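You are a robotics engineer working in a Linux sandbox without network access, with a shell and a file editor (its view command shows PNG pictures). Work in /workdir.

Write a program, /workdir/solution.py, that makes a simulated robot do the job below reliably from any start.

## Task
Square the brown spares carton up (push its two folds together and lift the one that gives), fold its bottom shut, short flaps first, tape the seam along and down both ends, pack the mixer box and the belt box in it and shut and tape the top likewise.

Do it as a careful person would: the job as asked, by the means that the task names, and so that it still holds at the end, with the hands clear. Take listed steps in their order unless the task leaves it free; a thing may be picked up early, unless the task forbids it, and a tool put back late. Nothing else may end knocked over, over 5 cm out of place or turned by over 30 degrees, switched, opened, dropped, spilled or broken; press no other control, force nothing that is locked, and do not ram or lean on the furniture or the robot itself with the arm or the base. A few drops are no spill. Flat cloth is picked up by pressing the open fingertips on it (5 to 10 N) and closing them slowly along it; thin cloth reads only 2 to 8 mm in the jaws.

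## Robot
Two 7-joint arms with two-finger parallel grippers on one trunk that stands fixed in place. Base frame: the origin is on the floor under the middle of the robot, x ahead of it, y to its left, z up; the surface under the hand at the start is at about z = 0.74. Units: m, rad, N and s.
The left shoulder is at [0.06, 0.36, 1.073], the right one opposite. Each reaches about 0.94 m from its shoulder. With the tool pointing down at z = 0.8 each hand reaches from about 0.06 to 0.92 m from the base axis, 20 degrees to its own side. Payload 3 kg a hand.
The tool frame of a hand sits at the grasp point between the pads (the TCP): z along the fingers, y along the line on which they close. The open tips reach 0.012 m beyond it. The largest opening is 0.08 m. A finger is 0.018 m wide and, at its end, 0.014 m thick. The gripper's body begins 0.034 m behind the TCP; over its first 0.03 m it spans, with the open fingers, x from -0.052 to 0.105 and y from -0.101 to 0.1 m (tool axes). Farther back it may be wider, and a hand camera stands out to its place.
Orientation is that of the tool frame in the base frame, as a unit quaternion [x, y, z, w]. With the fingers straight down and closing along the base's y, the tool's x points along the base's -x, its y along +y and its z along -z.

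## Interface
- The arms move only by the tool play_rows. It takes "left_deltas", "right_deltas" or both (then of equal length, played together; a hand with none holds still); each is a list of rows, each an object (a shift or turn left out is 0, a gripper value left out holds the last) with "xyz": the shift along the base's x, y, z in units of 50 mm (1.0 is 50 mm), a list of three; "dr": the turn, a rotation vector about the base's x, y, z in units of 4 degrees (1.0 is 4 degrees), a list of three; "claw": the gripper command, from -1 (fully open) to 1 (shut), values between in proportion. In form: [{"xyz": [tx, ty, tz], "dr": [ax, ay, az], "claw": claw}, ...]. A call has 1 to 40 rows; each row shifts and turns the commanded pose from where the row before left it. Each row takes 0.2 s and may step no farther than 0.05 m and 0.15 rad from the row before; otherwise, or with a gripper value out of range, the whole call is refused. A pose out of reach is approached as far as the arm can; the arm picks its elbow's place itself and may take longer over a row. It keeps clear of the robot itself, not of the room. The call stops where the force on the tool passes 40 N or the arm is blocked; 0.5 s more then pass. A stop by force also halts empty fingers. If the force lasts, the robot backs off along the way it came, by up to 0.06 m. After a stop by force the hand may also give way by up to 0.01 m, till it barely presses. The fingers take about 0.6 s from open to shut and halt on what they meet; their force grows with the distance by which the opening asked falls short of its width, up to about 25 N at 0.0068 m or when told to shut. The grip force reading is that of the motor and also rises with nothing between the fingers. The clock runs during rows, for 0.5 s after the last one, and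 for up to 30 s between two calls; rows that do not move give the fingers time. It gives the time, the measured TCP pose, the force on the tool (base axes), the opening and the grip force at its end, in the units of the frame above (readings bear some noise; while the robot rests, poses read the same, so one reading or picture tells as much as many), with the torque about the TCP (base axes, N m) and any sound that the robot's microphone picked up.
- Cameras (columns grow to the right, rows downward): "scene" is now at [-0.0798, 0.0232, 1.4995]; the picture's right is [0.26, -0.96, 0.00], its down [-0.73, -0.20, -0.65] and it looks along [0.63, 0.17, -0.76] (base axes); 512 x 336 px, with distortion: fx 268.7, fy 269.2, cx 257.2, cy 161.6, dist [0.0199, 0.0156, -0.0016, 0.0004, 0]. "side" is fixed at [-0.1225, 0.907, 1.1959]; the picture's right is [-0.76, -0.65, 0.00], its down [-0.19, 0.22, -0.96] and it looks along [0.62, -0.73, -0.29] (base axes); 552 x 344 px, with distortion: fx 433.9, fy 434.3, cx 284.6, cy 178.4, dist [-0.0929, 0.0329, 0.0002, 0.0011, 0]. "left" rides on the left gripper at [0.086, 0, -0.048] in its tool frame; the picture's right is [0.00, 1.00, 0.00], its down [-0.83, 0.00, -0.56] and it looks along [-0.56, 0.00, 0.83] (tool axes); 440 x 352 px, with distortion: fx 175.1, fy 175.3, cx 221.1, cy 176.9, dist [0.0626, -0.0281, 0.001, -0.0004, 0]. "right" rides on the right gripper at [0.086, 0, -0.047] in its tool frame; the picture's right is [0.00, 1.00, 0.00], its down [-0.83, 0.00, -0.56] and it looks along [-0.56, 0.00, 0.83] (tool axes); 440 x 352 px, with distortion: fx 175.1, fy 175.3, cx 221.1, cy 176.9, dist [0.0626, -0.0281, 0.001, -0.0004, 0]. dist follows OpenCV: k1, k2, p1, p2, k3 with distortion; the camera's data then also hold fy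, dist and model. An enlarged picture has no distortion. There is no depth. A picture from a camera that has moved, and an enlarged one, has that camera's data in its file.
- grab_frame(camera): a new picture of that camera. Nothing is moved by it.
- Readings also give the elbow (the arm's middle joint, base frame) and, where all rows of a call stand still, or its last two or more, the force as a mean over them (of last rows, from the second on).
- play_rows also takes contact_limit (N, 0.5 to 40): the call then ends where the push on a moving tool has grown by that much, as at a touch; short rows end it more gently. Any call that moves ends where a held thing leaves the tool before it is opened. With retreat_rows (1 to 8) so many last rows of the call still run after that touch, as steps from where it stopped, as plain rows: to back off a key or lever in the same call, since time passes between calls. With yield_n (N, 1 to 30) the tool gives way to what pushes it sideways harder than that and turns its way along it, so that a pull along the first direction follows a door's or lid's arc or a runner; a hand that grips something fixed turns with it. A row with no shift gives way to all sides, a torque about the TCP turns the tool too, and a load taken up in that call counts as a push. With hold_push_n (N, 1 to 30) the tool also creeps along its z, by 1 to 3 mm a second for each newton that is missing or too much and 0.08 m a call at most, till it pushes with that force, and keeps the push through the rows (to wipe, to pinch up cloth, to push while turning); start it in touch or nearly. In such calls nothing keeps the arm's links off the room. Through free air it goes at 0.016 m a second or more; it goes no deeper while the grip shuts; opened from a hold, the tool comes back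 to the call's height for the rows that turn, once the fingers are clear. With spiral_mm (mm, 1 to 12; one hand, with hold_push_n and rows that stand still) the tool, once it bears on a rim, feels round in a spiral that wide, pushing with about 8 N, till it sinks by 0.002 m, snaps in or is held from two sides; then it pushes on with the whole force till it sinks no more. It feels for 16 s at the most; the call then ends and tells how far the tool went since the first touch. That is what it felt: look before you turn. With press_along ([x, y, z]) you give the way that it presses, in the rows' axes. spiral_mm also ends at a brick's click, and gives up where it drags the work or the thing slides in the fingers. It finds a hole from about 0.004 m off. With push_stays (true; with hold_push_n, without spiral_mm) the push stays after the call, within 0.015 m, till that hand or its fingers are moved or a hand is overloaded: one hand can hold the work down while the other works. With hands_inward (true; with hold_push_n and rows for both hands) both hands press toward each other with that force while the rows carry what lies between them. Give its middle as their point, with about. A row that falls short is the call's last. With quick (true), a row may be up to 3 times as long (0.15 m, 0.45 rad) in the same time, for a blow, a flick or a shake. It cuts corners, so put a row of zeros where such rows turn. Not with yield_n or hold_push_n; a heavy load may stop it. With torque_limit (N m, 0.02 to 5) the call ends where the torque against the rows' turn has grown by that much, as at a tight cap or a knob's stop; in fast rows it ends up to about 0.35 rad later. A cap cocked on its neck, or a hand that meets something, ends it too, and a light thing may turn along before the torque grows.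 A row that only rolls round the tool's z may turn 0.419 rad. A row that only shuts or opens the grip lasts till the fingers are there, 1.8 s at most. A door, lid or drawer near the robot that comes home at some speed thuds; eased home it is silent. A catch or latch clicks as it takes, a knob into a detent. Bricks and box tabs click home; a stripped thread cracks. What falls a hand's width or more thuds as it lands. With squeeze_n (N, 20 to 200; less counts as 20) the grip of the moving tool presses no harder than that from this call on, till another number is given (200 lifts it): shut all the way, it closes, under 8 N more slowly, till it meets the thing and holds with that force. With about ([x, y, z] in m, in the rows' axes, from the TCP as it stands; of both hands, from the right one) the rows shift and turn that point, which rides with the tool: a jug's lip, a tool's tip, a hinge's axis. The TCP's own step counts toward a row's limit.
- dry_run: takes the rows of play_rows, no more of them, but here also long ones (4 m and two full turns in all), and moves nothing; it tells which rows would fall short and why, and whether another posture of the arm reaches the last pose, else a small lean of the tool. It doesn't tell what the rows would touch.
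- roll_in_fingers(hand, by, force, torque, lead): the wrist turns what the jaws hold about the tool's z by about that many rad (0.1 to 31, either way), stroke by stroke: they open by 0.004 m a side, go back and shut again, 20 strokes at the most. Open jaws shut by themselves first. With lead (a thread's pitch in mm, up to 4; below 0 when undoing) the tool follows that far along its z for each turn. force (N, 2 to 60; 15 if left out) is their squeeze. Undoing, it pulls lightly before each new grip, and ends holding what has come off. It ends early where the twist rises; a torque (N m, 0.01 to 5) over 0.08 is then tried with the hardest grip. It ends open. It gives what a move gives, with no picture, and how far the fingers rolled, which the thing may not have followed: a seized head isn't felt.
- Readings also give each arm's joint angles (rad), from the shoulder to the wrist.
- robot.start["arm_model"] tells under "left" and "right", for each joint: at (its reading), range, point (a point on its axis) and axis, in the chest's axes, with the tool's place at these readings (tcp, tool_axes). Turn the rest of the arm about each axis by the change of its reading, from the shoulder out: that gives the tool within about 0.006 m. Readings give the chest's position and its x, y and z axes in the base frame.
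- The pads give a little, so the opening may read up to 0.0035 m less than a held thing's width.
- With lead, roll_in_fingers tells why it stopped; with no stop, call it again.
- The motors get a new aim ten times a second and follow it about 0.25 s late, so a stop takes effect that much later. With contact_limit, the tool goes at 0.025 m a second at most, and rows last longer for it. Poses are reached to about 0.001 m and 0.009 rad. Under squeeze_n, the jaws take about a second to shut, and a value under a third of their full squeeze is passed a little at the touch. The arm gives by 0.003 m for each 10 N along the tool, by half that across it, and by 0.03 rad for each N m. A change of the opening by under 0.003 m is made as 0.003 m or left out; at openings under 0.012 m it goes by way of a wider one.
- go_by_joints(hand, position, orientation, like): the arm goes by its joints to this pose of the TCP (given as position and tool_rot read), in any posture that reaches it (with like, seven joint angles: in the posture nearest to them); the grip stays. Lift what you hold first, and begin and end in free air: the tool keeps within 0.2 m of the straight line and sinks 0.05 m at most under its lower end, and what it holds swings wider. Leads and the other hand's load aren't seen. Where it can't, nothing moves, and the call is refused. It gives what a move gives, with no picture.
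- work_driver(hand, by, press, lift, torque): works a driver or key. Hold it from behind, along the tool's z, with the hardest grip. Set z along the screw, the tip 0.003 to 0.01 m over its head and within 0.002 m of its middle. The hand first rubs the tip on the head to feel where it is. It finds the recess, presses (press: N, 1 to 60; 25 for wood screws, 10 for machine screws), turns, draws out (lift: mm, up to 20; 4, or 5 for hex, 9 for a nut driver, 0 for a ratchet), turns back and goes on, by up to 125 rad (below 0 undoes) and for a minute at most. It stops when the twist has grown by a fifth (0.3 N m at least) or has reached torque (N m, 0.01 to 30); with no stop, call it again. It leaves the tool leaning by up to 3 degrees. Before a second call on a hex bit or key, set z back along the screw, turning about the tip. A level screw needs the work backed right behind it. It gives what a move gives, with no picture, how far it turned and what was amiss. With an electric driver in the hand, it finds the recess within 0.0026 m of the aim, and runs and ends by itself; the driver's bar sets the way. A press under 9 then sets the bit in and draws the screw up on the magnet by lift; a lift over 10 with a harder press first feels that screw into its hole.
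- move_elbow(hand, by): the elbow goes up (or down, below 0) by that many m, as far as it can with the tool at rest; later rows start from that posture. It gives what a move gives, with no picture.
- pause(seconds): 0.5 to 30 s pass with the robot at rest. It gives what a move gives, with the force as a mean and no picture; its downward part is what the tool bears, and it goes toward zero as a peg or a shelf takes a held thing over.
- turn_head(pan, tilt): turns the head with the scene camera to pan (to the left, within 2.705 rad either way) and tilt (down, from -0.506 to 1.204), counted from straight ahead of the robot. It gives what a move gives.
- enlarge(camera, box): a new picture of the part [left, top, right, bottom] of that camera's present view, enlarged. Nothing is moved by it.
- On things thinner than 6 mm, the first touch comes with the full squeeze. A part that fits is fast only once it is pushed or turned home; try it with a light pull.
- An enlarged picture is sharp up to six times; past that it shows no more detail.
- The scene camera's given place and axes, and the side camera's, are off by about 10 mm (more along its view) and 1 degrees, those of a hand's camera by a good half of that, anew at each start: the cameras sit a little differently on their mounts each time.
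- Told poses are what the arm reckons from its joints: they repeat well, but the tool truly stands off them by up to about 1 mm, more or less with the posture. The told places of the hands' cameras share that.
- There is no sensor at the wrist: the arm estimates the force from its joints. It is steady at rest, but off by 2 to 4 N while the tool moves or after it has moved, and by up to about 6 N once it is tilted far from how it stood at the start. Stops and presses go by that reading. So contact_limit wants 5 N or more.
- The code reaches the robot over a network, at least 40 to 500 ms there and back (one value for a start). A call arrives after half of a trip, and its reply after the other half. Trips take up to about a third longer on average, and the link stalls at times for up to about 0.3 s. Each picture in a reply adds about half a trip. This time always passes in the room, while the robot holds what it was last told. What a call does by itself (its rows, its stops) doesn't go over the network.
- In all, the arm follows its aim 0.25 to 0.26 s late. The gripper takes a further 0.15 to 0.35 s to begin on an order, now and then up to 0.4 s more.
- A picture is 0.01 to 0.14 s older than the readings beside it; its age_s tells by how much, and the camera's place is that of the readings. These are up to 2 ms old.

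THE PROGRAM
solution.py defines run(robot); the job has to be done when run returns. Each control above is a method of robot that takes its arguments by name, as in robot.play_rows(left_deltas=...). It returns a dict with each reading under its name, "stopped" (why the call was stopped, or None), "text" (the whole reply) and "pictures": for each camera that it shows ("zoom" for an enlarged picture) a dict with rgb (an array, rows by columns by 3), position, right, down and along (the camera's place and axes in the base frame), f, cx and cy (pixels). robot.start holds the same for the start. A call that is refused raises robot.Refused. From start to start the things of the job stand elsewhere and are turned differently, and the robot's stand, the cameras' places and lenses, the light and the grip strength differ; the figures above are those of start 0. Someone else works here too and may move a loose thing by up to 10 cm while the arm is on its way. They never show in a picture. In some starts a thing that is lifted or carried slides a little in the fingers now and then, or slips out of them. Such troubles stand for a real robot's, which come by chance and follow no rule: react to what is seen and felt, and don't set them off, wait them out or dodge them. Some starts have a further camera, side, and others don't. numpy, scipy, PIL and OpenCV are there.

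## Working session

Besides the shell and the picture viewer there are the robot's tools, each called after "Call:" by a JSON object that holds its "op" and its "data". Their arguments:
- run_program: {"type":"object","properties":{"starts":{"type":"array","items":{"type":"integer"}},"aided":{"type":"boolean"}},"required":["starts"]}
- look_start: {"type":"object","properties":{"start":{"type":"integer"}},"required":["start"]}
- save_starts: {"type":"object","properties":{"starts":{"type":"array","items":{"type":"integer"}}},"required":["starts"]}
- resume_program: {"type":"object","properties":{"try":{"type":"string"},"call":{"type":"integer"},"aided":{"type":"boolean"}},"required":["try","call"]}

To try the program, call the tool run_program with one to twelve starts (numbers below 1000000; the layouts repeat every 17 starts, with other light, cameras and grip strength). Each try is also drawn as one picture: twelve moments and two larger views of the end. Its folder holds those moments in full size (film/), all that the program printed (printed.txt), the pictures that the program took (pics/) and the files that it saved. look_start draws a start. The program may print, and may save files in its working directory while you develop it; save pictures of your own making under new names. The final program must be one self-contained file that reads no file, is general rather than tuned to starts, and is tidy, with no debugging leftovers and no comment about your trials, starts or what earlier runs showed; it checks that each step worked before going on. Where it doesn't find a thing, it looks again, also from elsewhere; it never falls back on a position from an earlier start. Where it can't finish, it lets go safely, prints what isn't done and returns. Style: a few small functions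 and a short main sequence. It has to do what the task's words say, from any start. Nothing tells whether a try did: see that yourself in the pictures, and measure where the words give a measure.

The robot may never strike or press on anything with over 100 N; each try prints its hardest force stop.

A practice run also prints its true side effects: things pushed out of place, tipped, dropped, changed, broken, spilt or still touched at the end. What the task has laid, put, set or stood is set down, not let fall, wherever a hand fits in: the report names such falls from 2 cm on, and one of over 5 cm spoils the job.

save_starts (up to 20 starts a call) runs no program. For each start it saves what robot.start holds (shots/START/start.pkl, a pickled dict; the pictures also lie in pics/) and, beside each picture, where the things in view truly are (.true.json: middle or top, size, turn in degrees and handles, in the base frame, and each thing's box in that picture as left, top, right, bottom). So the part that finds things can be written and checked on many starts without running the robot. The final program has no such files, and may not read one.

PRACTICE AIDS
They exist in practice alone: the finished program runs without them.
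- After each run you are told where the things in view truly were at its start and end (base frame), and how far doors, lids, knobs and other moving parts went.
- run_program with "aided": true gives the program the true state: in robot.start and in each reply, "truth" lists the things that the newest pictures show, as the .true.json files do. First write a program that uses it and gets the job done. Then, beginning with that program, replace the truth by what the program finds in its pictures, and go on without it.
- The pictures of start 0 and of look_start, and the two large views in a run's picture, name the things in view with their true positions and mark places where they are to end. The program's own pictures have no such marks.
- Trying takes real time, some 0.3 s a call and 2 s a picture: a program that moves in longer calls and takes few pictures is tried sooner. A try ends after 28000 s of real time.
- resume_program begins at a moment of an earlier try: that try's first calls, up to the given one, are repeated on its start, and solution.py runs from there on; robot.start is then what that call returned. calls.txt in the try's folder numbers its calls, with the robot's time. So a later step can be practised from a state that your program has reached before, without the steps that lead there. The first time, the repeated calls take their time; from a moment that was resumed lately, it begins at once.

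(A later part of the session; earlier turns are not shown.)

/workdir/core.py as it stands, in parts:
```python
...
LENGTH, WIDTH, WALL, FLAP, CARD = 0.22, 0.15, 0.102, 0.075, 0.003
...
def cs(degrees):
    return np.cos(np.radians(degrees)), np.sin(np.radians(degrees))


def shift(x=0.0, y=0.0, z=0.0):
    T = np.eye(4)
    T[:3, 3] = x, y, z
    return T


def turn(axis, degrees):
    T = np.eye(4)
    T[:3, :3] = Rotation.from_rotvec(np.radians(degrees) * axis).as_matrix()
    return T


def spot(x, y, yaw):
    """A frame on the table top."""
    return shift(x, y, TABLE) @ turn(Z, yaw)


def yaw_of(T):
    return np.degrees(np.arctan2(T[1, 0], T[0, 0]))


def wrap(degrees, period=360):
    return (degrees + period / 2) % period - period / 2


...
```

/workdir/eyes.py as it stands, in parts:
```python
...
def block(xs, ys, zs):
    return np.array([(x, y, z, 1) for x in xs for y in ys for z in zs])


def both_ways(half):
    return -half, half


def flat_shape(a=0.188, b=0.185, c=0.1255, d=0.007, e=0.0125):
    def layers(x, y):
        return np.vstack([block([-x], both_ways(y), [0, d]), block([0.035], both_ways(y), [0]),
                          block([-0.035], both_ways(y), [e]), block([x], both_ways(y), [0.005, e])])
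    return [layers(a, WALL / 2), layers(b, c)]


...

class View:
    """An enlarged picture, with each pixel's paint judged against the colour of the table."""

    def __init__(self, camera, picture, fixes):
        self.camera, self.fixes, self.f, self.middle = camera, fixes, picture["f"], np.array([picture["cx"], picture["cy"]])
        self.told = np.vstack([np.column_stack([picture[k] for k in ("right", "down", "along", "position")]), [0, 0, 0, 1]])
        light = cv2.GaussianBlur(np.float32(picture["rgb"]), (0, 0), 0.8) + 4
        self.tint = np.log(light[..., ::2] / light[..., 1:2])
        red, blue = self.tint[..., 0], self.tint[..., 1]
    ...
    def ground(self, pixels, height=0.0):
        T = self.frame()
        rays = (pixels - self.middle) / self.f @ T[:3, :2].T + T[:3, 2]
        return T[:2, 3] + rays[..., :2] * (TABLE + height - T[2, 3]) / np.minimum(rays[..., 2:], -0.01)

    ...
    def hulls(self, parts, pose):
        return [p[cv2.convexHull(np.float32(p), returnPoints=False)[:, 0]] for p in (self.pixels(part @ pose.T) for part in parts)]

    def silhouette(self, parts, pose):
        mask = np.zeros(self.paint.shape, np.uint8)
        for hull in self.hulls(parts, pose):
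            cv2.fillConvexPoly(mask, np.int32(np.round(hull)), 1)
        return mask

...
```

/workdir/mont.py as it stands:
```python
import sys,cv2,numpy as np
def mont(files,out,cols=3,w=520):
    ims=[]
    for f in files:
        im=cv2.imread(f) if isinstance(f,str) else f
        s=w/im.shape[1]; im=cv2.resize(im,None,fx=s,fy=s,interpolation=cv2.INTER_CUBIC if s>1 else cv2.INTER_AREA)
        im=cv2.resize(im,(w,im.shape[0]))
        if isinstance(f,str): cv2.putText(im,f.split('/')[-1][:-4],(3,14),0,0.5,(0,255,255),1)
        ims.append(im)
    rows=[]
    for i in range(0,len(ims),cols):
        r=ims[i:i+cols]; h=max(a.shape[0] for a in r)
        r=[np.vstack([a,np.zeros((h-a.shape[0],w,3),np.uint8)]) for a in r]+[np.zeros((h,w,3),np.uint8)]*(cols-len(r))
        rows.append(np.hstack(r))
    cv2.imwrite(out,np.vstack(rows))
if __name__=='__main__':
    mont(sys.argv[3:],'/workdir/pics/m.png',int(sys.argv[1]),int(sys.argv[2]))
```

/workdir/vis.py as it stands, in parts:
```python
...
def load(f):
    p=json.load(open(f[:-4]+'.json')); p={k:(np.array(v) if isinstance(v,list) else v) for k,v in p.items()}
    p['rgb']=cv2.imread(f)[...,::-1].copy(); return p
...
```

View /workdir/pics/m.png

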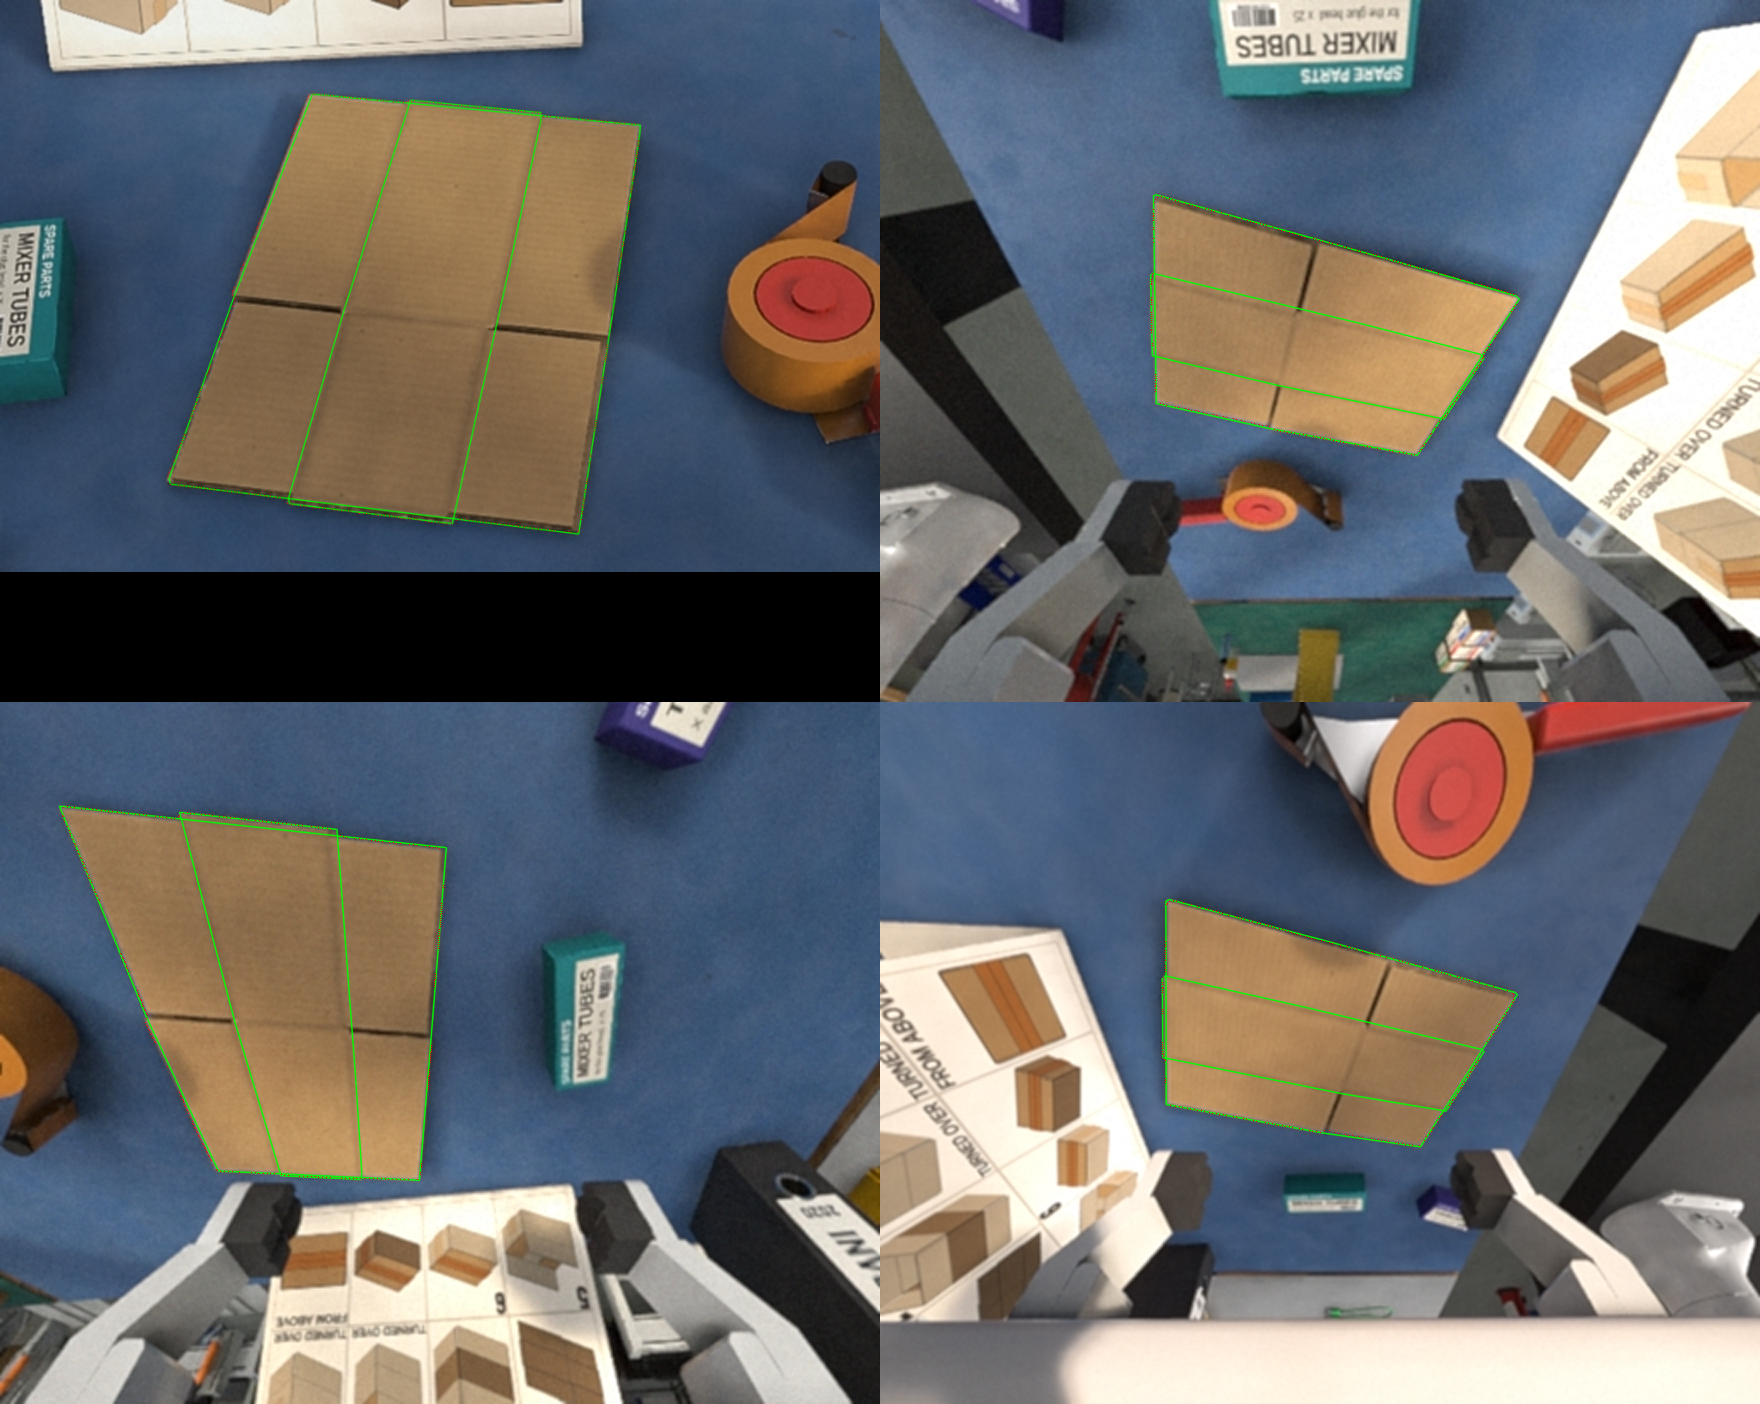

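```bash
cd /workdir && python3 - <<'E'
s=open('eyes.py').read()
a=s.index('def flat_shape'); b=s.index('class View')
s=s[:a]+'''def flat_shape():
    def layers(x, y):
        return np.vstack([block([-x], both_ways(y), [0, 0.0055]), block([0.035], both_ways(y), [0]),
                          block([-0.035], both_ways(y), [0.013]), block([x], both_ways(y), [0.005, 0.013])])
    return [layers(0.1867, WALL / 2), layers(0.183, 0.1265)]


def tube_shape(skew):
    c, s = cs(skew)
    xs, ys = np.array(both_ways(LENGTH / 2 + CARD)), both_ways(WALL / 2 + FLAP)
    return [np.vstack([block(xs, ys, [0]), block(xs + WIDTH * s, ys, [WIDTH * c + 2 * CARD])])]


def carton_shape(rim, skew, *flaps):
    """The standing carton; the flaps' angles, inward from upright: far, near, left, right."""
    parts = [block(both_ways(LENGTH / 2 + CARD), both_ways(WIDTH / 2 + CARD), [0, rim])]
    for angle, side, (out, half) in zip(flaps, (0, 180, 90, 270), [(LENGTH, WIDTH)] * 2 + [(WIDTH, LENGTH)] * 2):
        crease = turn(Z, side) @ shift(out / 2, 0, rim - 0.004 * (out == LENGTH)) @ turn(Y, -angle)
        parts.append(block([0, CARD], both_ways(half / 2 - 0.002), [0, FLAP + 0.004 * (out == LENGTH)]) @ crease.T)
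    return [part + np.outer(part[:, 1], [np.radians(skew), 0, 0, 0]) for part in parts]


def gun_shape():
    roll = [block([0.123 + 0.054 * c], [0.025 + 0.054 * s], [0.008, 0.058]) for c, s in map(cs, range(0, 360, 15))]
    return [np.vstack(roll), block([-0.062, 0.065], both_ways(0.011), [0.014, 0.044])]


class Thing:
    """What is looked for. Its shape may depend on angles, each given as (usual, spread)."""

    def __init__(self, name, paints, shape, *angles):
        self.name, self.paints, self.shape = name, paints, shape
        self.usual, self.spread = np.reshape(angles, (-1, 2)).T
        self.parts = shape(*self.usual)
        self.corners = np.vstack(self.parts)
        self.height = self.corners[:, 2].max()


def box(name, paint, length, width, height):
    return Thing(name, [paint], lambda: [block(both_ways(length / 2), both_ways(width / 2), [0, height])])


def standing(rim, short, long):
    return Thing("carton", ["card", "tape"], lambda *angles: carton_shape(rim, *angles), (0, 2), *[(short, 10)] * 2, *[(long, 10)] * 2)


FLAT = Thing("flat carton", ["card"], flat_shape)
TUBE = Thing("opened carton", ["card"], tube_shape, (0, 30))
GUN = Thing("tape gun", ["red", "tape"], gun_shape)
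MIXER = box("mixer box", "teal", 0.13, 0.05, 0.038)
BELT = box("belt box", "purple", 0.1, 0.054, 0.034)


'''+s[b:]
s+='''
    def guesses(self, thing):
        """Rough poses of the thing, one for each large patch of its paint."""
        mask = cv2.morphologyEx(self.mask(*thing.paints[:1 if thing is not GUN else 2]), cv2.MORPH_OPEN, np.ones((3, 3)))
        mask = cv2.morphologyEx(mask, cv2.MORPH_CLOSE, np.ones((5, 5)))
        count, patches, stats, middles = cv2.connectedComponentsWithStats(mask)
        found = []
        for i in 1 + np.argsort(-stats[1:, cv2.CC_STAT_AREA])[:6]:
            x, y = self.ground(middles[i], thing.height / 2)
            if not (0.15 < x < 1.0 and abs(y) < 0.8):
                continue
            patch = patches == i
            poses = [spot(x, y, yaw) @ shift(*-thing.corners[:, :2].mean(0)) for yaw in range(0, 360, 15)]
            overlaps = [(s & patch).sum() / (s | patch).sum() for s in (self.silhouette(thing.parts, pose) > 0 for pose in poses)]
            found.append((max(overlaps), poses[np.argmax(overlaps)]))
        return [pose for overlap, pose in sorted(found, key=lambda pair: -pair[0]) if overlap > 0.2]


def fit(thing, views, guess, fixes=None):
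    """The pose and angles with which the thing's outline meets its edges best, and whether they agree.
    Given the fixes, it also learns how the cameras sit on their mounts."""
    edges, count, cameras = [view.edges(thing.paints) for view in views], len(thing.usual), list(fixes or ())

    def unpack(p):
        for i, camera in enumerate(cameras):
            fixes[camera] = 0.01 * p[3 + count + 6 * i:][:6]
        angles = thing.usual + thing.spread * p[3:3 + count]
        return guess @ shift(0.01 * p[0], 0.01 * p[1]) @ turn(Z, 3 * p[2]), thing.shape(*angles), angles

    def misses(p, points):
        pose, parts, _ = unpack(p)
        return [view.misses(some, parts, pose) for view, some in zip(views, points)]

    def errors(p, points, soft):
        off = np.concatenate(misses(p, points)) / soft
        return np.concatenate([0.3 * np.sign(off) * np.sqrt(np.log1p(off ** 2)), 0.1 * p[:3], p[3:]])

    p = np.concatenate([np.zeros(3 + count)] + [100 * fixes[camera] for camera in cameras])
    for soft, band in ((0.015, 0.05), (0.004, 0.025), (0.001, 0.025)):
        points = [some[np.abs(off) < band][::2] for some, off in zip(edges, misses(p, edges))]
        p = least_squares(errors, p, args=(points, soft), max_nfev=20, ftol=1e-4).x
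    pose, parts, angles = unpack(p)
    close = np.abs(np.concatenate(misses(p, points))) < 0.003
    inside = np.concatenate([view.mask("table")[view.silhouette(parts, pose) > 0] for view in views] + [[1]])
    fit.note = (close.sum(), round(float(close.mean()), 2), round(float(inside.mean()), 3))
    return pose, angles, close.sum() > 30 and close.mean() > 0.6 and inside.mean() < 0.06
'''
open('eyes.py','w').write(s)
E
cat > vtest.py <<'E'
import pickle,time
exec(open('core.py').read()+open('eyes.py').read())
np.set_printoptions(precision=1,suppress=True,linewidth=200)
def err(P,T,per=180):
    D=np.linalg.inv(T)@P; return '(%.1f %.1f %.1f)'%(D[0,3]*1e3,D[1,3]*1e3,wrap(yaw_of(D),per))
from mont import mont
ims=[]
def draw(v,rgb,thing,P,ang=()):
    im=rgb[...,::-1].copy()
    for h in v.hulls(thing.shape(*ang),P): cv2.polylines(im,[np.int32(h*16)],True,(0,255,0),1,cv2.LINE_AA,4)
    ims.append(im)
if __name__=='__main__':
  for s in (17,19,26,29,30,31):
    d=pickle.load(open('runs/048_start%d/data.pkl'%s,'rb')); T=d['truth2']
    tr={FLAT:spot(*T['carton']['centre'][:2],T['carton']['yaw'])@shift(0.075),GUN:spot(*T['red tape gun']['handles'][0][:2],T['red tape gun']['yaw']),MIXER:spot(*T['mixer box']['centre'][:2],T['mixer box']['yaw']),BELT:spot(*T['belt box']['centre'][:2],T['belt box']['yaw'])}
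    fixes={c:np.zeros(6) for c in('scene','left','right')}
    W=View('scene',d['wide'],fixes); G={}
    for th in tr:
        t0=time.time(); g=W.guesses(th); G[th]=P=fit(th,[W],g[0]); print(s,th.name,len(g),err(g[0],tr[th],360 if th is GUN else 180),err(P[0],tr[th]),P[2],fit.note,round(time.time()-t0,1))
    V=[View(c,d[k],fixes) for c,k in(('scene','flat'),('left','left0'),('left','left1'),('right','right0'),('right','right1'))]
    P=G[FLAT][0]; P=P@turn(Z,180*(abs(wrap(yaw_of(P)-yaw_of(tr[FLAT])))>90))
    P=fit(FLAT,V,P,fixes); print('  calibrated',err(P[0],tr[FLAT]),fit.note,*[fixes[c]*1e3 for c in fixes])
    for th,c,k in((GUN,'scene','gun'),(GUN,'right','right2'),(MIXER,'scene','mixer box'),(MIXER,'left','left2'),(BELT,'scene','belt box')):
        v=View(c,d[k],fixes); P=fit(th,[v],G[th][0]); print('    ',th.name,c,err(P[0],tr[th]),P[2],fit.note)
        if s in(19,26) and th is not BELT: draw(v,d[k]['rgb'],th,P[0])
  mont(ims,'pics/m.png',4,480)
E
python3 vtest.py
```

```text
17 flat carton 1 (-33.2 7.5 0.0) (-9.6 5.1 0.7) False (np.int64(103), 0.55, 0.0) 0.1
17 tape gun 1 (-18.9 9.9 -8.0) (1.8 -0.4 2.3) True (np.int64(91), 0.74, 0.0) 0.1
17 mixer box 1 (42.0 -9.1 -2.0) (6.6 -20.0 1.1) True (np.int64(38), 0.95, 0.044) 0.0
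17 belt box 1 (32.7 6.7 -20.0) (20.0 -10.6 0.4) False (np.int64(40), 0.93, 0.08) 0.0
  calibrated (-0.1 0.3 0.3) (np.int64(1436), 1.0, 0.001) [ 1.2 -2.9 26.1  0.7  5.6  7.8] [-0.2  1.2  3.5  4.8 13.8 -1.8] [ -3.7   7.6 -10.2   7.8   7.2   1.1]
     tape gun scene (5.2 -1.2 1.6) True (np.int64(259), 0.86, 0.009)
     tape gun right (4.5 -1.0 0.1) True (np.int64(215), 0.9, 0.005)
     mixer box scene (0.9 -3.3 0.4) True (np.int64(268), 1.0, 0.011)
     mixer box left (-0.2 -0.2 0.1) True (np.int64(90), 1.0, 0.003)
     belt box scene (3.9 -0.8 0.2) True (np.int64(265), 1.0, 0.035)
19 flat carton 1 (1.4 -18.4 8.0) (8.5 -5.2 2.4) True (np.int64(151), 0.83, 0.005) 0.1
19 tape gun 1 (-31.5 2.0 -9.0) (2.6 -11.1 2.5) True (np.int64(91), 0.96, 0.003) 0.1
19 mixer box 1 (-1.7 28.4 -19.0) (-4.7 8.9 0.4) True (np.int64(43), 0.96, 0.006) 0.0
19 belt box 1 (-20.6 18.9 33.0) (-7.5 5.1 0.1) False (np.int64(37), 0.97, 0.124) 0.0
  calibrated (-0.3 -0.7 -0.4) (np.int64(1363), 0.96, 0.004) [ 0.1 -1.4  7.3  1.9 -7.4 17.8] [ 0.1 -2.6 10.4  8.6 -1.3  5.8] [ 1.6  1.4  0.6  2.5 -2.4 10.4]
     tape gun scene (2.1 0.8 1.5) True (np.int64(274), 0.99, 0.012)
     tape gun right (3.1 0.9 -0.3) True (np.int64(190), 0.92, 0.016)
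     mixer box scene (1.6 -0.8 -0.4) True (np.int64(271), 1.0, 0.006)
     mixer box left (0.5 -1.0 -0.0) True (np.int64(122), 0.98, 0.004)
     belt box scene (3.1 -0.5 -0.7) True (np.int64(236), 1.0, 0.025)
26 flat carton 1 (11.3 -9.4 -10.0) (20.8 11.3 -10.1) False (np.int64(72), 0.36, 0.071) 0.1
26 tape gun 2 (216.1 -100.6 116.0) (218.7 -118.5 -67.5) False (np.int64(28), 0.76, 0.125) 0.1
26 mixer box 1 (-29.3 -5.1 10.0) (33.4 -4.0 0.5) False (np.int64(28), 0.88, 0.002) 0.0
26 belt box 1 (-12.9 -2.7 0.0) (-18.7 -23.2 0.5) False (np.int64(36), 0.97, 0.069) 0.0
  calibrated (1.0 -1.1 0.4) (np.int64(1212), 0.94, 0.002) [  2.8   8.6   5.2 -20.1  -8.7  13.2] [-1.  -3.1 -5.5  4.3 -4.6 -0.2] [-1.8  0.3 -3.9 -7.1  8.7 -6.7]
     tape gun scene (193.7 -78.0 -68.8) True (np.int64(89), 0.72, 0.056)
     tape gun right (208.9 -69.1 -60.9) False (np.int64(37), 0.46, 0.156)
     mixer box scene (-0.8 -1.0 -0.3) True (np.int64(207), 1.0, 0.008)
     mixer box left (-0.2 -0.5 0.1) True (np.int64(99), 0.99, 0.009)
     belt box scene (-0.0 1.6 -0.6) True (np.int64(255), 1.0, 0.037)
29 flat carton 1 (-14.0 -20.5 0.0) (-10.4 -4.7 -0.5) True (np.int64(176), 0.87, 0.013) 0.1
29 tape gun 1 (-40.0 26.4 -6.0) (-4.1 20.5 -0.1) True (np.int64(80), 0.94, 0.016) 0.1
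29 mixer box 1 (14.6 18.0 2.0) (8.2 -3.2 -0.7) False (np.int64(40), 0.93, 0.073) 0.0
29 belt box 1 (18.6 11.5 -44.0) (11.2 3.1 -45.1) False (np.int64(17), 0.44, 0.264) 0.0
  calibrated (-1.4 0.0 -0.7) (np.int64(1402), 0.99, 0.002) [  3.    0.9 -10.9   7.4   4.8  -1.3] [ -3.4   8.   -3.7  -1.1 -12.1  -1.2] [ 3.2  4.9  5.2 -2.8  5.6 -0.9]
     tape gun scene (1.0 2.2 1.2) True (np.int64(265), 0.98, 0.008)
     tape gun right (3.0 19.5 -8.2) False (np.int64(82), 0.42, 0.352)
     mixer box scene (1.9 -3.4 -0.5) True (np.int64(298), 1.0, 0.007)
     mixer box left (-0.3 -0.0 -0.6) True (np.int64(71), 1.0, 0.011)
     belt box scene (-2.0 -4.0 -0.8) True (np.int64(238), 1.0, 0.025)
30 flat carton 1 (0.6 -56.6 -10.0) (-1.0 -42.1 -9.5) False (np.int64(92), 0.46, 0.155) 0.1
30 tape gun 1 (-38.9 14.1 -9.0) (-4.1 2.7 2.2) True (np.int64(74), 0.76, 0.02) 0.1Traceback (most recent call last):
  File "/workdir/vtest.py", line 19, in <module>
    t0=time.time(); g=W.guesses(th); G[th]=P=fit(th,[W],g[0]); print(s,th.name,len(g),err(g[0],tr[th],360 if th is GUN else 180),err(P[0],tr[th]),P[2],fit.note,round(time.time()-t0,1))
                                                        ~^^^
IndexError: list index out of range
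```

View /workdir/pics/m.png

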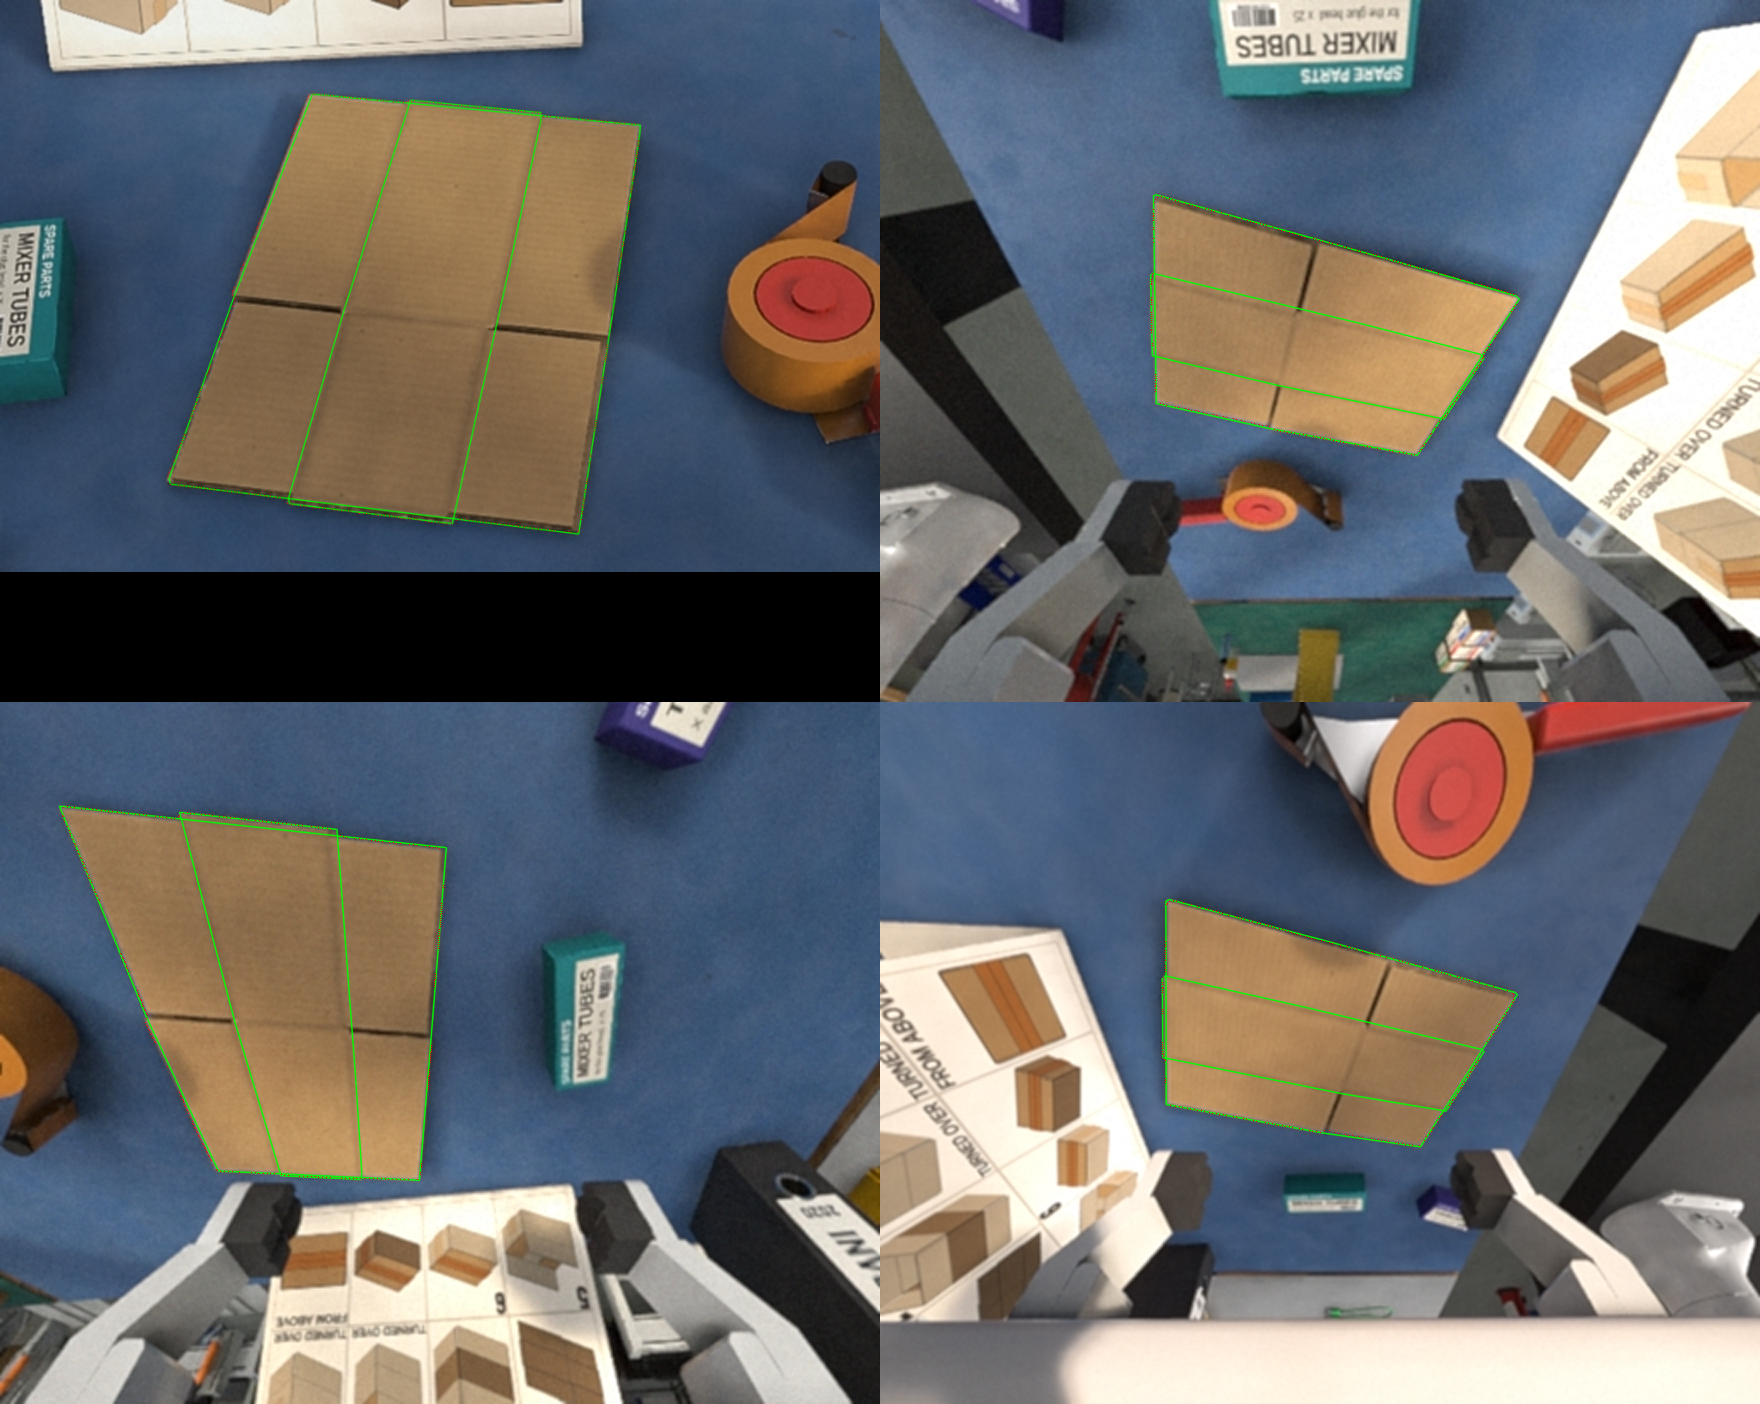

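```bash
cd /workdir && python3 - <<'E'
s=open('eyes.py').read()
a=s.index('    def guesses'); b=s.index('def fit(')
s=s[:a]+'''    def guesses(self, thing):
        """Rough poses of the thing, at the largest patches of its paint."""
        x, y = self.ground(np.dstack(np.indices(self.paint.shape)[::-1]), thing.height / 2).transpose(2, 0, 1)
        paint = np.float32(self.mask(*thing.paints) * ((x > 0.15) & (x < 1.0) & (np.abs(y) < 0.8)))
        for _ in range(3):
            seed = np.unravel_index(np.argmax(cv2.GaussianBlur(paint, (0, 0), 0.2 * self.f * thing.size)), paint.shape)
            tries = []
            for yaw in range(0, 360, 10):
                pose = spot(x[seed], y[seed], yaw) @ shift(*-thing.corners[:, :2].mean(0))
                shape = self.silhouette(thing.parts, pose)
                left, top, wide, high = cv2.boundingRect(shape)
                match = cv2.filter2D(paint - 0.5 * self.mask("table"), -1, np.float32(shape[top:top + high, left:left + wide]),
                                     anchor=(0, 0), borderType=cv2.BORDER_CONSTANT)
                match[np.hypot(*(np.indices(paint.shape) - [[[top]], [[left]]])) > max(wide, high) / 2] = 0
                _, best, _, corner = cv2.minMaxLoc(match)
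                moved = self.ground(np.add(seed[::-1], corner) - [left, top], thing.height / 2) - [x[seed], y[seed]]
                tries.append((best, shift(*moved) @ pose))
            best, pose = max(tries, key=lambda pair: pair[0])
            if best > 15:
                yield pose
            paint[self.silhouette(thing.parts, pose) > 0] = 0


'''+s[b:]
s=s.replace("self.height = self.corners[:, 2].max()","self.height, self.size = self.corners[:, 2].max(), np.ptp(self.corners[:, 1])")
s=s.replace("max_nfev=20, ftol=1e-4","max_nfev=40, ftol=1e-5")
open('eyes.py','w').write(s)
s=open('vtest.py').read()
s=s.replace("g=W.guesses(th)","g=list(W.guesses(th))")
open('vtest.py','w').write(s)
E
python3 vtest.py | sed 's/np.int64//g'
```

```text
17 flat carton 3 (-4.1 8.8 5.0) (-13.1 5.1 0.8) False ((101), 0.54, 0.0) 0.9
17 tape gun 2 (3.9 0.5 2.0) (1.8 -0.5 2.3) True ((91), 0.74, 0.0) 1.1
17 mixer box 3 (2.4 -17.6 -2.0) (6.6 -20.0 1.1) True ((38), 0.95, 0.044) 1.0
17 belt box 1 (21.1 -9.2 -5.0) (20.0 -10.6 0.5) False ((40), 0.93, 0.08) 1.1
  calibrated (-0.0 0.2 0.2) ((1436), 1.0, 0.001) [ 1.1 -2.9 26.1  0.7  5.7  7.9] [-0.3  1.3  3.5  4.9 13.9 -1.6] [ -3.7   7.5 -10.2   7.6   7.1   1.3]
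     tape gun scene (5.2 -1.2 1.6) True ((259), 0.86, 0.008)
     tape gun right (4.4 -1.0 0.0) True ((215), 0.9, 0.005)
     mixer box scene (0.8 -3.3 0.4) True ((268), 1.0, 0.011)
     mixer box left (-0.2 -0.2 0.1) True ((90), 1.0, 0.003)
     belt box scene (3.9 -0.9 0.2) True ((265), 1.0, 0.035)
19 flat carton 3 (6.9 -3.6 3.0) (8.6 -5.2 2.4) True ((151), 0.83, 0.005) 1.1
19 tape gun 2 (-0.6 -10.8 6.0) (2.6 -11.1 2.5) True ((91), 0.96, 0.003) 1.2
19 mixer box 2 (-5.8 9.9 6.0) (-4.7 8.9 0.4) True ((43), 0.96, 0.006) 1.2
19 belt box 1 (-8.5 7.1 -7.0) (-7.6 5.2 -0.4) False ((37), 0.97, 0.131) 1.1
  calibrated (-0.3 -0.7 -0.4) ((1363), 0.96, 0.004) [ 0.1 -1.4  7.3  1.9 -7.4 17.8] [ 0.2 -2.7 10.4  8.6 -1.4  5.8] [ 1.6  1.4  0.6  2.5 -2.4 10.5]
     tape gun scene (2.1 0.8 1.5) True ((274), 0.99, 0.012)
     tape gun right (3.1 0.9 -0.3) True ((190), 0.92, 0.016)
     mixer box scene (1.6 -0.8 -0.4) True ((271), 1.0, 0.006)
     mixer box left (0.5 -1.0 -0.0) True ((122), 0.98, 0.004)
     belt box scene (3.1 -0.5 -0.7) True ((236), 1.0, 0.025)
26 flat carton 3 (20.9 29.0 -0.0) (27.0 30.1 -0.7) False ((106), 0.52, 0.0) 1.0
26 tape gun 2 (25.6 -46.9 6.0) (26.6 -45.8 2.8) True ((75), 0.8, 0.0) 1.2
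26 mixer box 1 (32.7 -3.5 5.0) (33.5 -4.0 0.5) False ((28), 0.88, 0.002) 1.1
26 belt box 1 (-19.0 -24.7 0.0) (-18.8 -23.2 0.7) False ((36), 0.97, 0.069) 1.3
  calibrated (1.0 -1.1 0.4) ((1212), 0.94, 0.002) [  2.8   8.6   5.2 -20.1  -8.7  13.2] [-1.  -3.1 -5.5  4.3 -4.5 -0.2] [-1.8  0.3 -3.9 -7.1  8.8 -6.8]
     tape gun scene (2.8 -0.9 1.5) True ((262), 0.92, 0.015)
     tape gun right (5.5 -24.8 -0.2) False ((91), 0.54, 0.51)
     mixer box scene (-0.8 -1.0 -0.3) True ((207), 1.0, 0.008)
     mixer box left (-0.2 -0.5 0.1) True ((99), 0.99, 0.009)
     belt box scene (-0.0 1.6 -0.6) True ((255), 1.0, 0.037)
29 flat carton 2 (-9.7 -4.5 0.0) (-10.4 -4.7 -0.5) True ((176), 0.87, 0.013) 1.1
29 tape gun 3 (-8.7 19.8 4.0) (-4.1 20.5 -0.1) True ((80), 0.94, 0.016) 1.2
29 mixer box 1 (7.4 -1.1 -3.0) (8.2 -3.2 -0.7) False ((40), 0.93, 0.073) 1.1
29 belt box 1 (9.2 -3.4 -4.0) (4.8 -5.8 -0.6) False ((31), 0.79, 0.134) 1.1
  calibrated (-1.4 0.0 -0.7) ((1402), 0.99, 0.002) [  3.    0.9 -10.9   7.4   4.8  -1.3] [ -3.4   8.   -3.7  -1.1 -12.1  -1.2] [ 3.2  4.9  5.2 -2.8  5.6 -0.9]
     tape gun scene (1.0 2.2 1.2) True ((265), 0.98, 0.008)
     tape gun right (2.3 19.3 -8.5) False ((90), 0.46, 0.352)
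     mixer box scene (1.9 -3.4 -0.5) True ((298), 1.0, 0.007)
     mixer box left (-0.3 -0.0 -0.6) True ((71), 1.0, 0.011)
     belt box scene (-2.0 -4.0 -0.8) True ((238), 1.0, 0.025)
30 flat carton 3 (4.5 -8.0 0.0) (5.1 -8.2 1.1) True ((122), 0.62, 0.02) 1.0
30 tape gun 1 (-6.5 4.9 1.0) (-4.1 2.7 2.3) True ((74), 0.76, 0.02) 1.2
30 mixer box 2 (-5.2 -15.5 3.0) (-4.2 -15.2 1.4) False ((32), 0.84, 0.081) 1.1
30 belt box 1 (29.5 2.5 -1.0) (13.8 7.4 -1.6) False ((25), 0.69, 0.207) 1.1
  calibrated (-0.4 0.5 -0.1) ((1371), 0.95, 0.003) [ -9.4  -5.9 -21.7   3.   -2.7   6.2] [-1.9  3.2 -2.   4.7 -9.  10.3] [-3.1  2.2  4.4  1.4 13.5  1.5]
     tape gun scene (4.2 -0.4 1.9) True ((259), 0.96, 0.01)
     tape gun right (4.5 -1.2 0.0) True ((220), 0.89, 0.016)
     mixer box scene (2.3 2.9 -0.4) True ((257), 1.0, 0.015)
     mixer box left (1.9 0.7 -0.2) True ((95), 0.98, 0.008)
     belt box scene (-2.2 0.2 -0.1) True ((219), 0.97, 0.043)
31 flat carton 3 (16.0 -12.3 4.0) (17.9 -8.4 2.9) True ((123), 0.76, 0.001) 1.2
31 tape gun 3 (-11.7 -14.6 7.0) (-7.7 -13.6 1.9) True ((80), 0.9, 0.004) 1.3
31 mixer box 1 (11.3 -12.7 5.0) (12.4 -12.8 1.4) True ((51), 0.85, 0.008) 1.2
31 belt box 1 (9.0 15.7 6.0) (6.5 16.0 0.4) False ((35), 0.92, 0.115) 1.2
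  calibrated (-1.0 -1.0 0.3) ((954), 0.95, 0.001) [-5.1 -4.8  3.8  2.9 -9.4 13. ] [ 3.7  1.8 -0.5  1.6  2.7 -0.9] [-0.8  0.7  2.  -3.8  4.9  3.7]
     tape gun scene (2.6 0.8 1.2) True ((230), 0.97, 0.017)
     tape gun right (3.9 0.8 0.1) True ((213), 0.82, 0.021)
     mixer box scene (-1.2 0.3 0.0) True ((295), 1.0, 0.004)
     mixer box left (-0.6 -0.2 -0.0) True ((83), 1.0, 0.014)
     belt box scene (-0.7 0.1 -0.3) True ((227), 1.0, 0.038)
```

```bash
cd /workdir
cat > vtest2.py <<'E'
exec(open('vtest.py').read().split("if __name__")[0])
obs=[]
for s in (17,19,26,29,30,31):
    d=pickle.load(open('runs/048_start%d/data.pkl'%s,'rb')); T=d['truth2']
    F=spot(*T['carton']['centre'][:2],T['carton']['yaw'])@shift(0.075); G=spot(*T['red tape gun']['handles'][0][:2],T['red tape gun']['yaw'])
    fixes={c:np.zeros(6) for c in('scene','left','right')}
    V=[View(c,d[k],fixes) for c,k in(('scene','flat'),('left','left0'),('left','left1'),('right','right0'),('right','right1'))]
    fit(FLAT,V,F,fixes)
    for c,k in(('scene','gun'),('right','right2'),('right','right1')):
        v=View(c,d[k],fixes); e=v.edges(GUN.paints); obs.append((v,e[abs(v.misses(e,GUN.parts,G))<0.012],G))
    W=View('scene',d['wide'],fixes)
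    pal=np.uint8([(160,90,40),(200,200,200),(70,110,150),(0,140,255),(0,0,255),(200,200,0),(200,0,140),(0,130,0),(0,255,255)])
    ims.append(pal[W.paint])
def shape(p):
    u,v,r,z0,z1,u0,u1,w,h0,h1=p
    roll=[block([u+r*c],[v+r*s],[z0,z1]) for c,s in map(cs,range(0,360,15))]
    return [np.vstack(roll),block([u0,u1],both_ways(w),[h0,h1])]
p0=np.array([.123,.025,.054,.008,.058,-.062,.065,.011,.014,.044])
r=least_squares(lambda p:np.concatenate([v.misses(e,shape(p0+p*1e-3),G)*1e3 for v,e,G in obs]+[p*0.3]),np.zeros(10),loss='cauchy')
print(p0*1e3+r.x)
mont(ims,'pics/m.png',3,512)
E
python3 vtest2.py
```

```text
[129.6  25.8  53.7   3.5  54.  -59.   69.7  11.6  15.2  40.6]
```

View /workdir/pics/m.png

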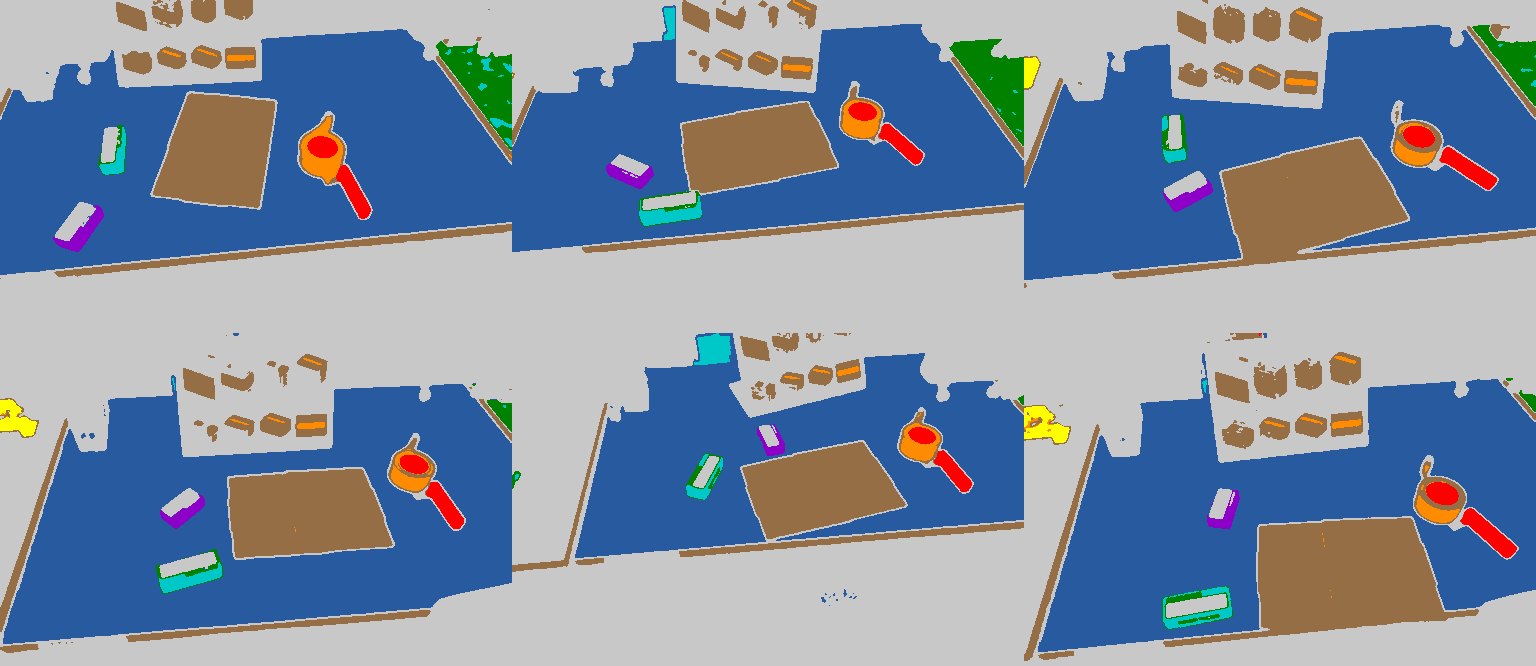

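```bash
cd /workdir && grep -rhoE "stopped[^\n]{0,120}" runs/*/printed.txt | sort | uniq -c | sort -rn | head; grep -h -iE "contact|touch" runs/*/printed.txt runs/*/calls.txt | cut -c1-220 | sort | uniq | head -8; head -5 runs/046_start1/calls.txt | cut -c1-250; grep -E "^0\.0|^-?0\.00|gap" runs/031_start1/printed.txt runs/039_start1/printed.txt runs/040_start1/printed.txt; cat reach.py | head -60
```

```text
     23 stopped i
      2 stopped', 'text', 'time_s', 'left_positio
      2 stopped"] or "a pose was out of reach")
      1 stopped', 'text', 'every row is i
touch t10 L [0.584 0.1   0.755] [-0.8  1.   1.3] R [ 0.585 -0.321  0.754] [ 1.5 -0.3  0.9] | Bb=0 Bt=0 bw=178 fbf=0 ftf=0 lbf=0 ltf=0 lw=2 rbf=0 rtf=0 rw=2 [0.585, -0.035, 0.742] y-90 t0
touch t10 L [0.585 0.09  0.754] [-0.4  0.6  1.8] R [ 0.584 -0.31   0.754] [ 1.3 -0.3  0.7] | Bb=0 Bt=0 bw=178 fbf=0 ftf=0 lbf=0 ltf=0 lw=2 rbf=0 rtf=0 rw=2 [0.585, -0.035, 0.742] y-90 t0
touch t7 L [0.585 0.09  0.754] [-0.5  0.3  1.9] R [ 0.585 -0.31   0.77 ] [ 0.6  0.1 -0.2] | Bb=0 Bt=0 bw=178 fbf=0 ftf=0 lbf=0 ltf=0 lw=2 rbf=0 rtf=0 rw=2 [0.585, -0.035, 0.742] y-90 t0
touch t7 L [0.585 0.1   0.757] [-0.7  0.1 -0.2] R [ 0.585 -0.32   0.77 ] [ 0.6 -0.2 -0.4] | Bb=0 Bt=0 bw=178 fbf=0 ftf=0 lbf=0 ltf=0 lw=2 rbf=0 rtf=0 rw=2 [0.585, -0.035, 0.742] y-90 t0
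1 3.5 s play_rows
2 3.9 s grab_frame
3 8.9 s play_rows
4 11.0 s play_rows
5 13.9 s play_rows
runs/031_start1/printed.txt:0.0031
runs/039_start1/printed.txt:0.0031
runs/040_start1/printed.txt:gap 0.0486
runs/040_start1/printed.txt:gap 0.0538
"""offline reach check: fake arms follow the paths from the park posture"""
import numpy as np, sys
from kin import Arm
exec(open('core.py').read()); exec(open('skills.py').read())
say=gsay=zoom=joints=lambda *a,**k:None
np.seterr(all='ignore')
ARM={h:Arm(h) for h in HANDS}
for a in ARM.values(): a.lim[3,0]=0.5
def chain(h,q):
    p,R,P,A=ARM[h].fk(q); z=R[:,2]; K=[P[0],P[3],P[4],p-0.222*z,p-0.11*z]
    return np.vstack([np.linspace(a,b,6) for a,b in zip(K,K[1:])])
class Fake:
    def __init__(s):
        s.now={'left_finger_gap':0.0218,'right_finger_gap':0.0218}; s.worst={h:(9,0,0) for h in HANDS}; s.d=9; s.n=0; s.sounds=[]; s.reset()
    def reset(s):
        s.aim=dict(PARK); s.q={h:ARM[h].ik(np.array(POSTURE[h]),PARK[h][:3,3],PARK[h][:3,:3]) for h in HANDS}
    def move(s,**k):
        P={h:k[h] for h in HANDS if h in k}; s.n+=1
        for i in range(max(map(len,P.values()))):
            for h in P:
                T=P[h][min(i,len(P[h])-1)]; a=ARM[h]; s.aim[h]=T
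                if s.worst[h][0]<-1: continue
                s.q[h]=q=a.follow(s.q[h],[(T[:3,3],T[:3,:3])],null=0.05)[0]
                m=np.minimum(q-a.lim[:,0],a.lim[:,1]-q); v=m.min() if np.linalg.norm(a.fk(q)[0]-T[:3,3])<0.002 else -9
                if v<s.worst[h][0]: s.worst[h]=(max(v,-9),m.argmin()+1,s.n)
            s.d=min(s.d,np.linalg.norm(chain('left',s.q['left'])[:,None]-chain('right',s.q['right'])[None],axis=2).min())
        return True
    both=Arms.both
    def pose(s,h): return s.aim[h]
    def grip(s,*a): return 0.0218
    def wait(s,*a): pass
park=lambda arms: arms.reset()
print0=print
def check(fn,*args,**kw):
    global print
    f=Fake(); print=lambda *a,**k:None
    try: fn(f,*args,**kw)
    finally: print=print0
    return ' '.join('%5.2f j%d m%d'%f.worst[h] if f.worst[h][0]<9 else '     -     ' for h in HANDS)+' d%.2f'%f.d
```

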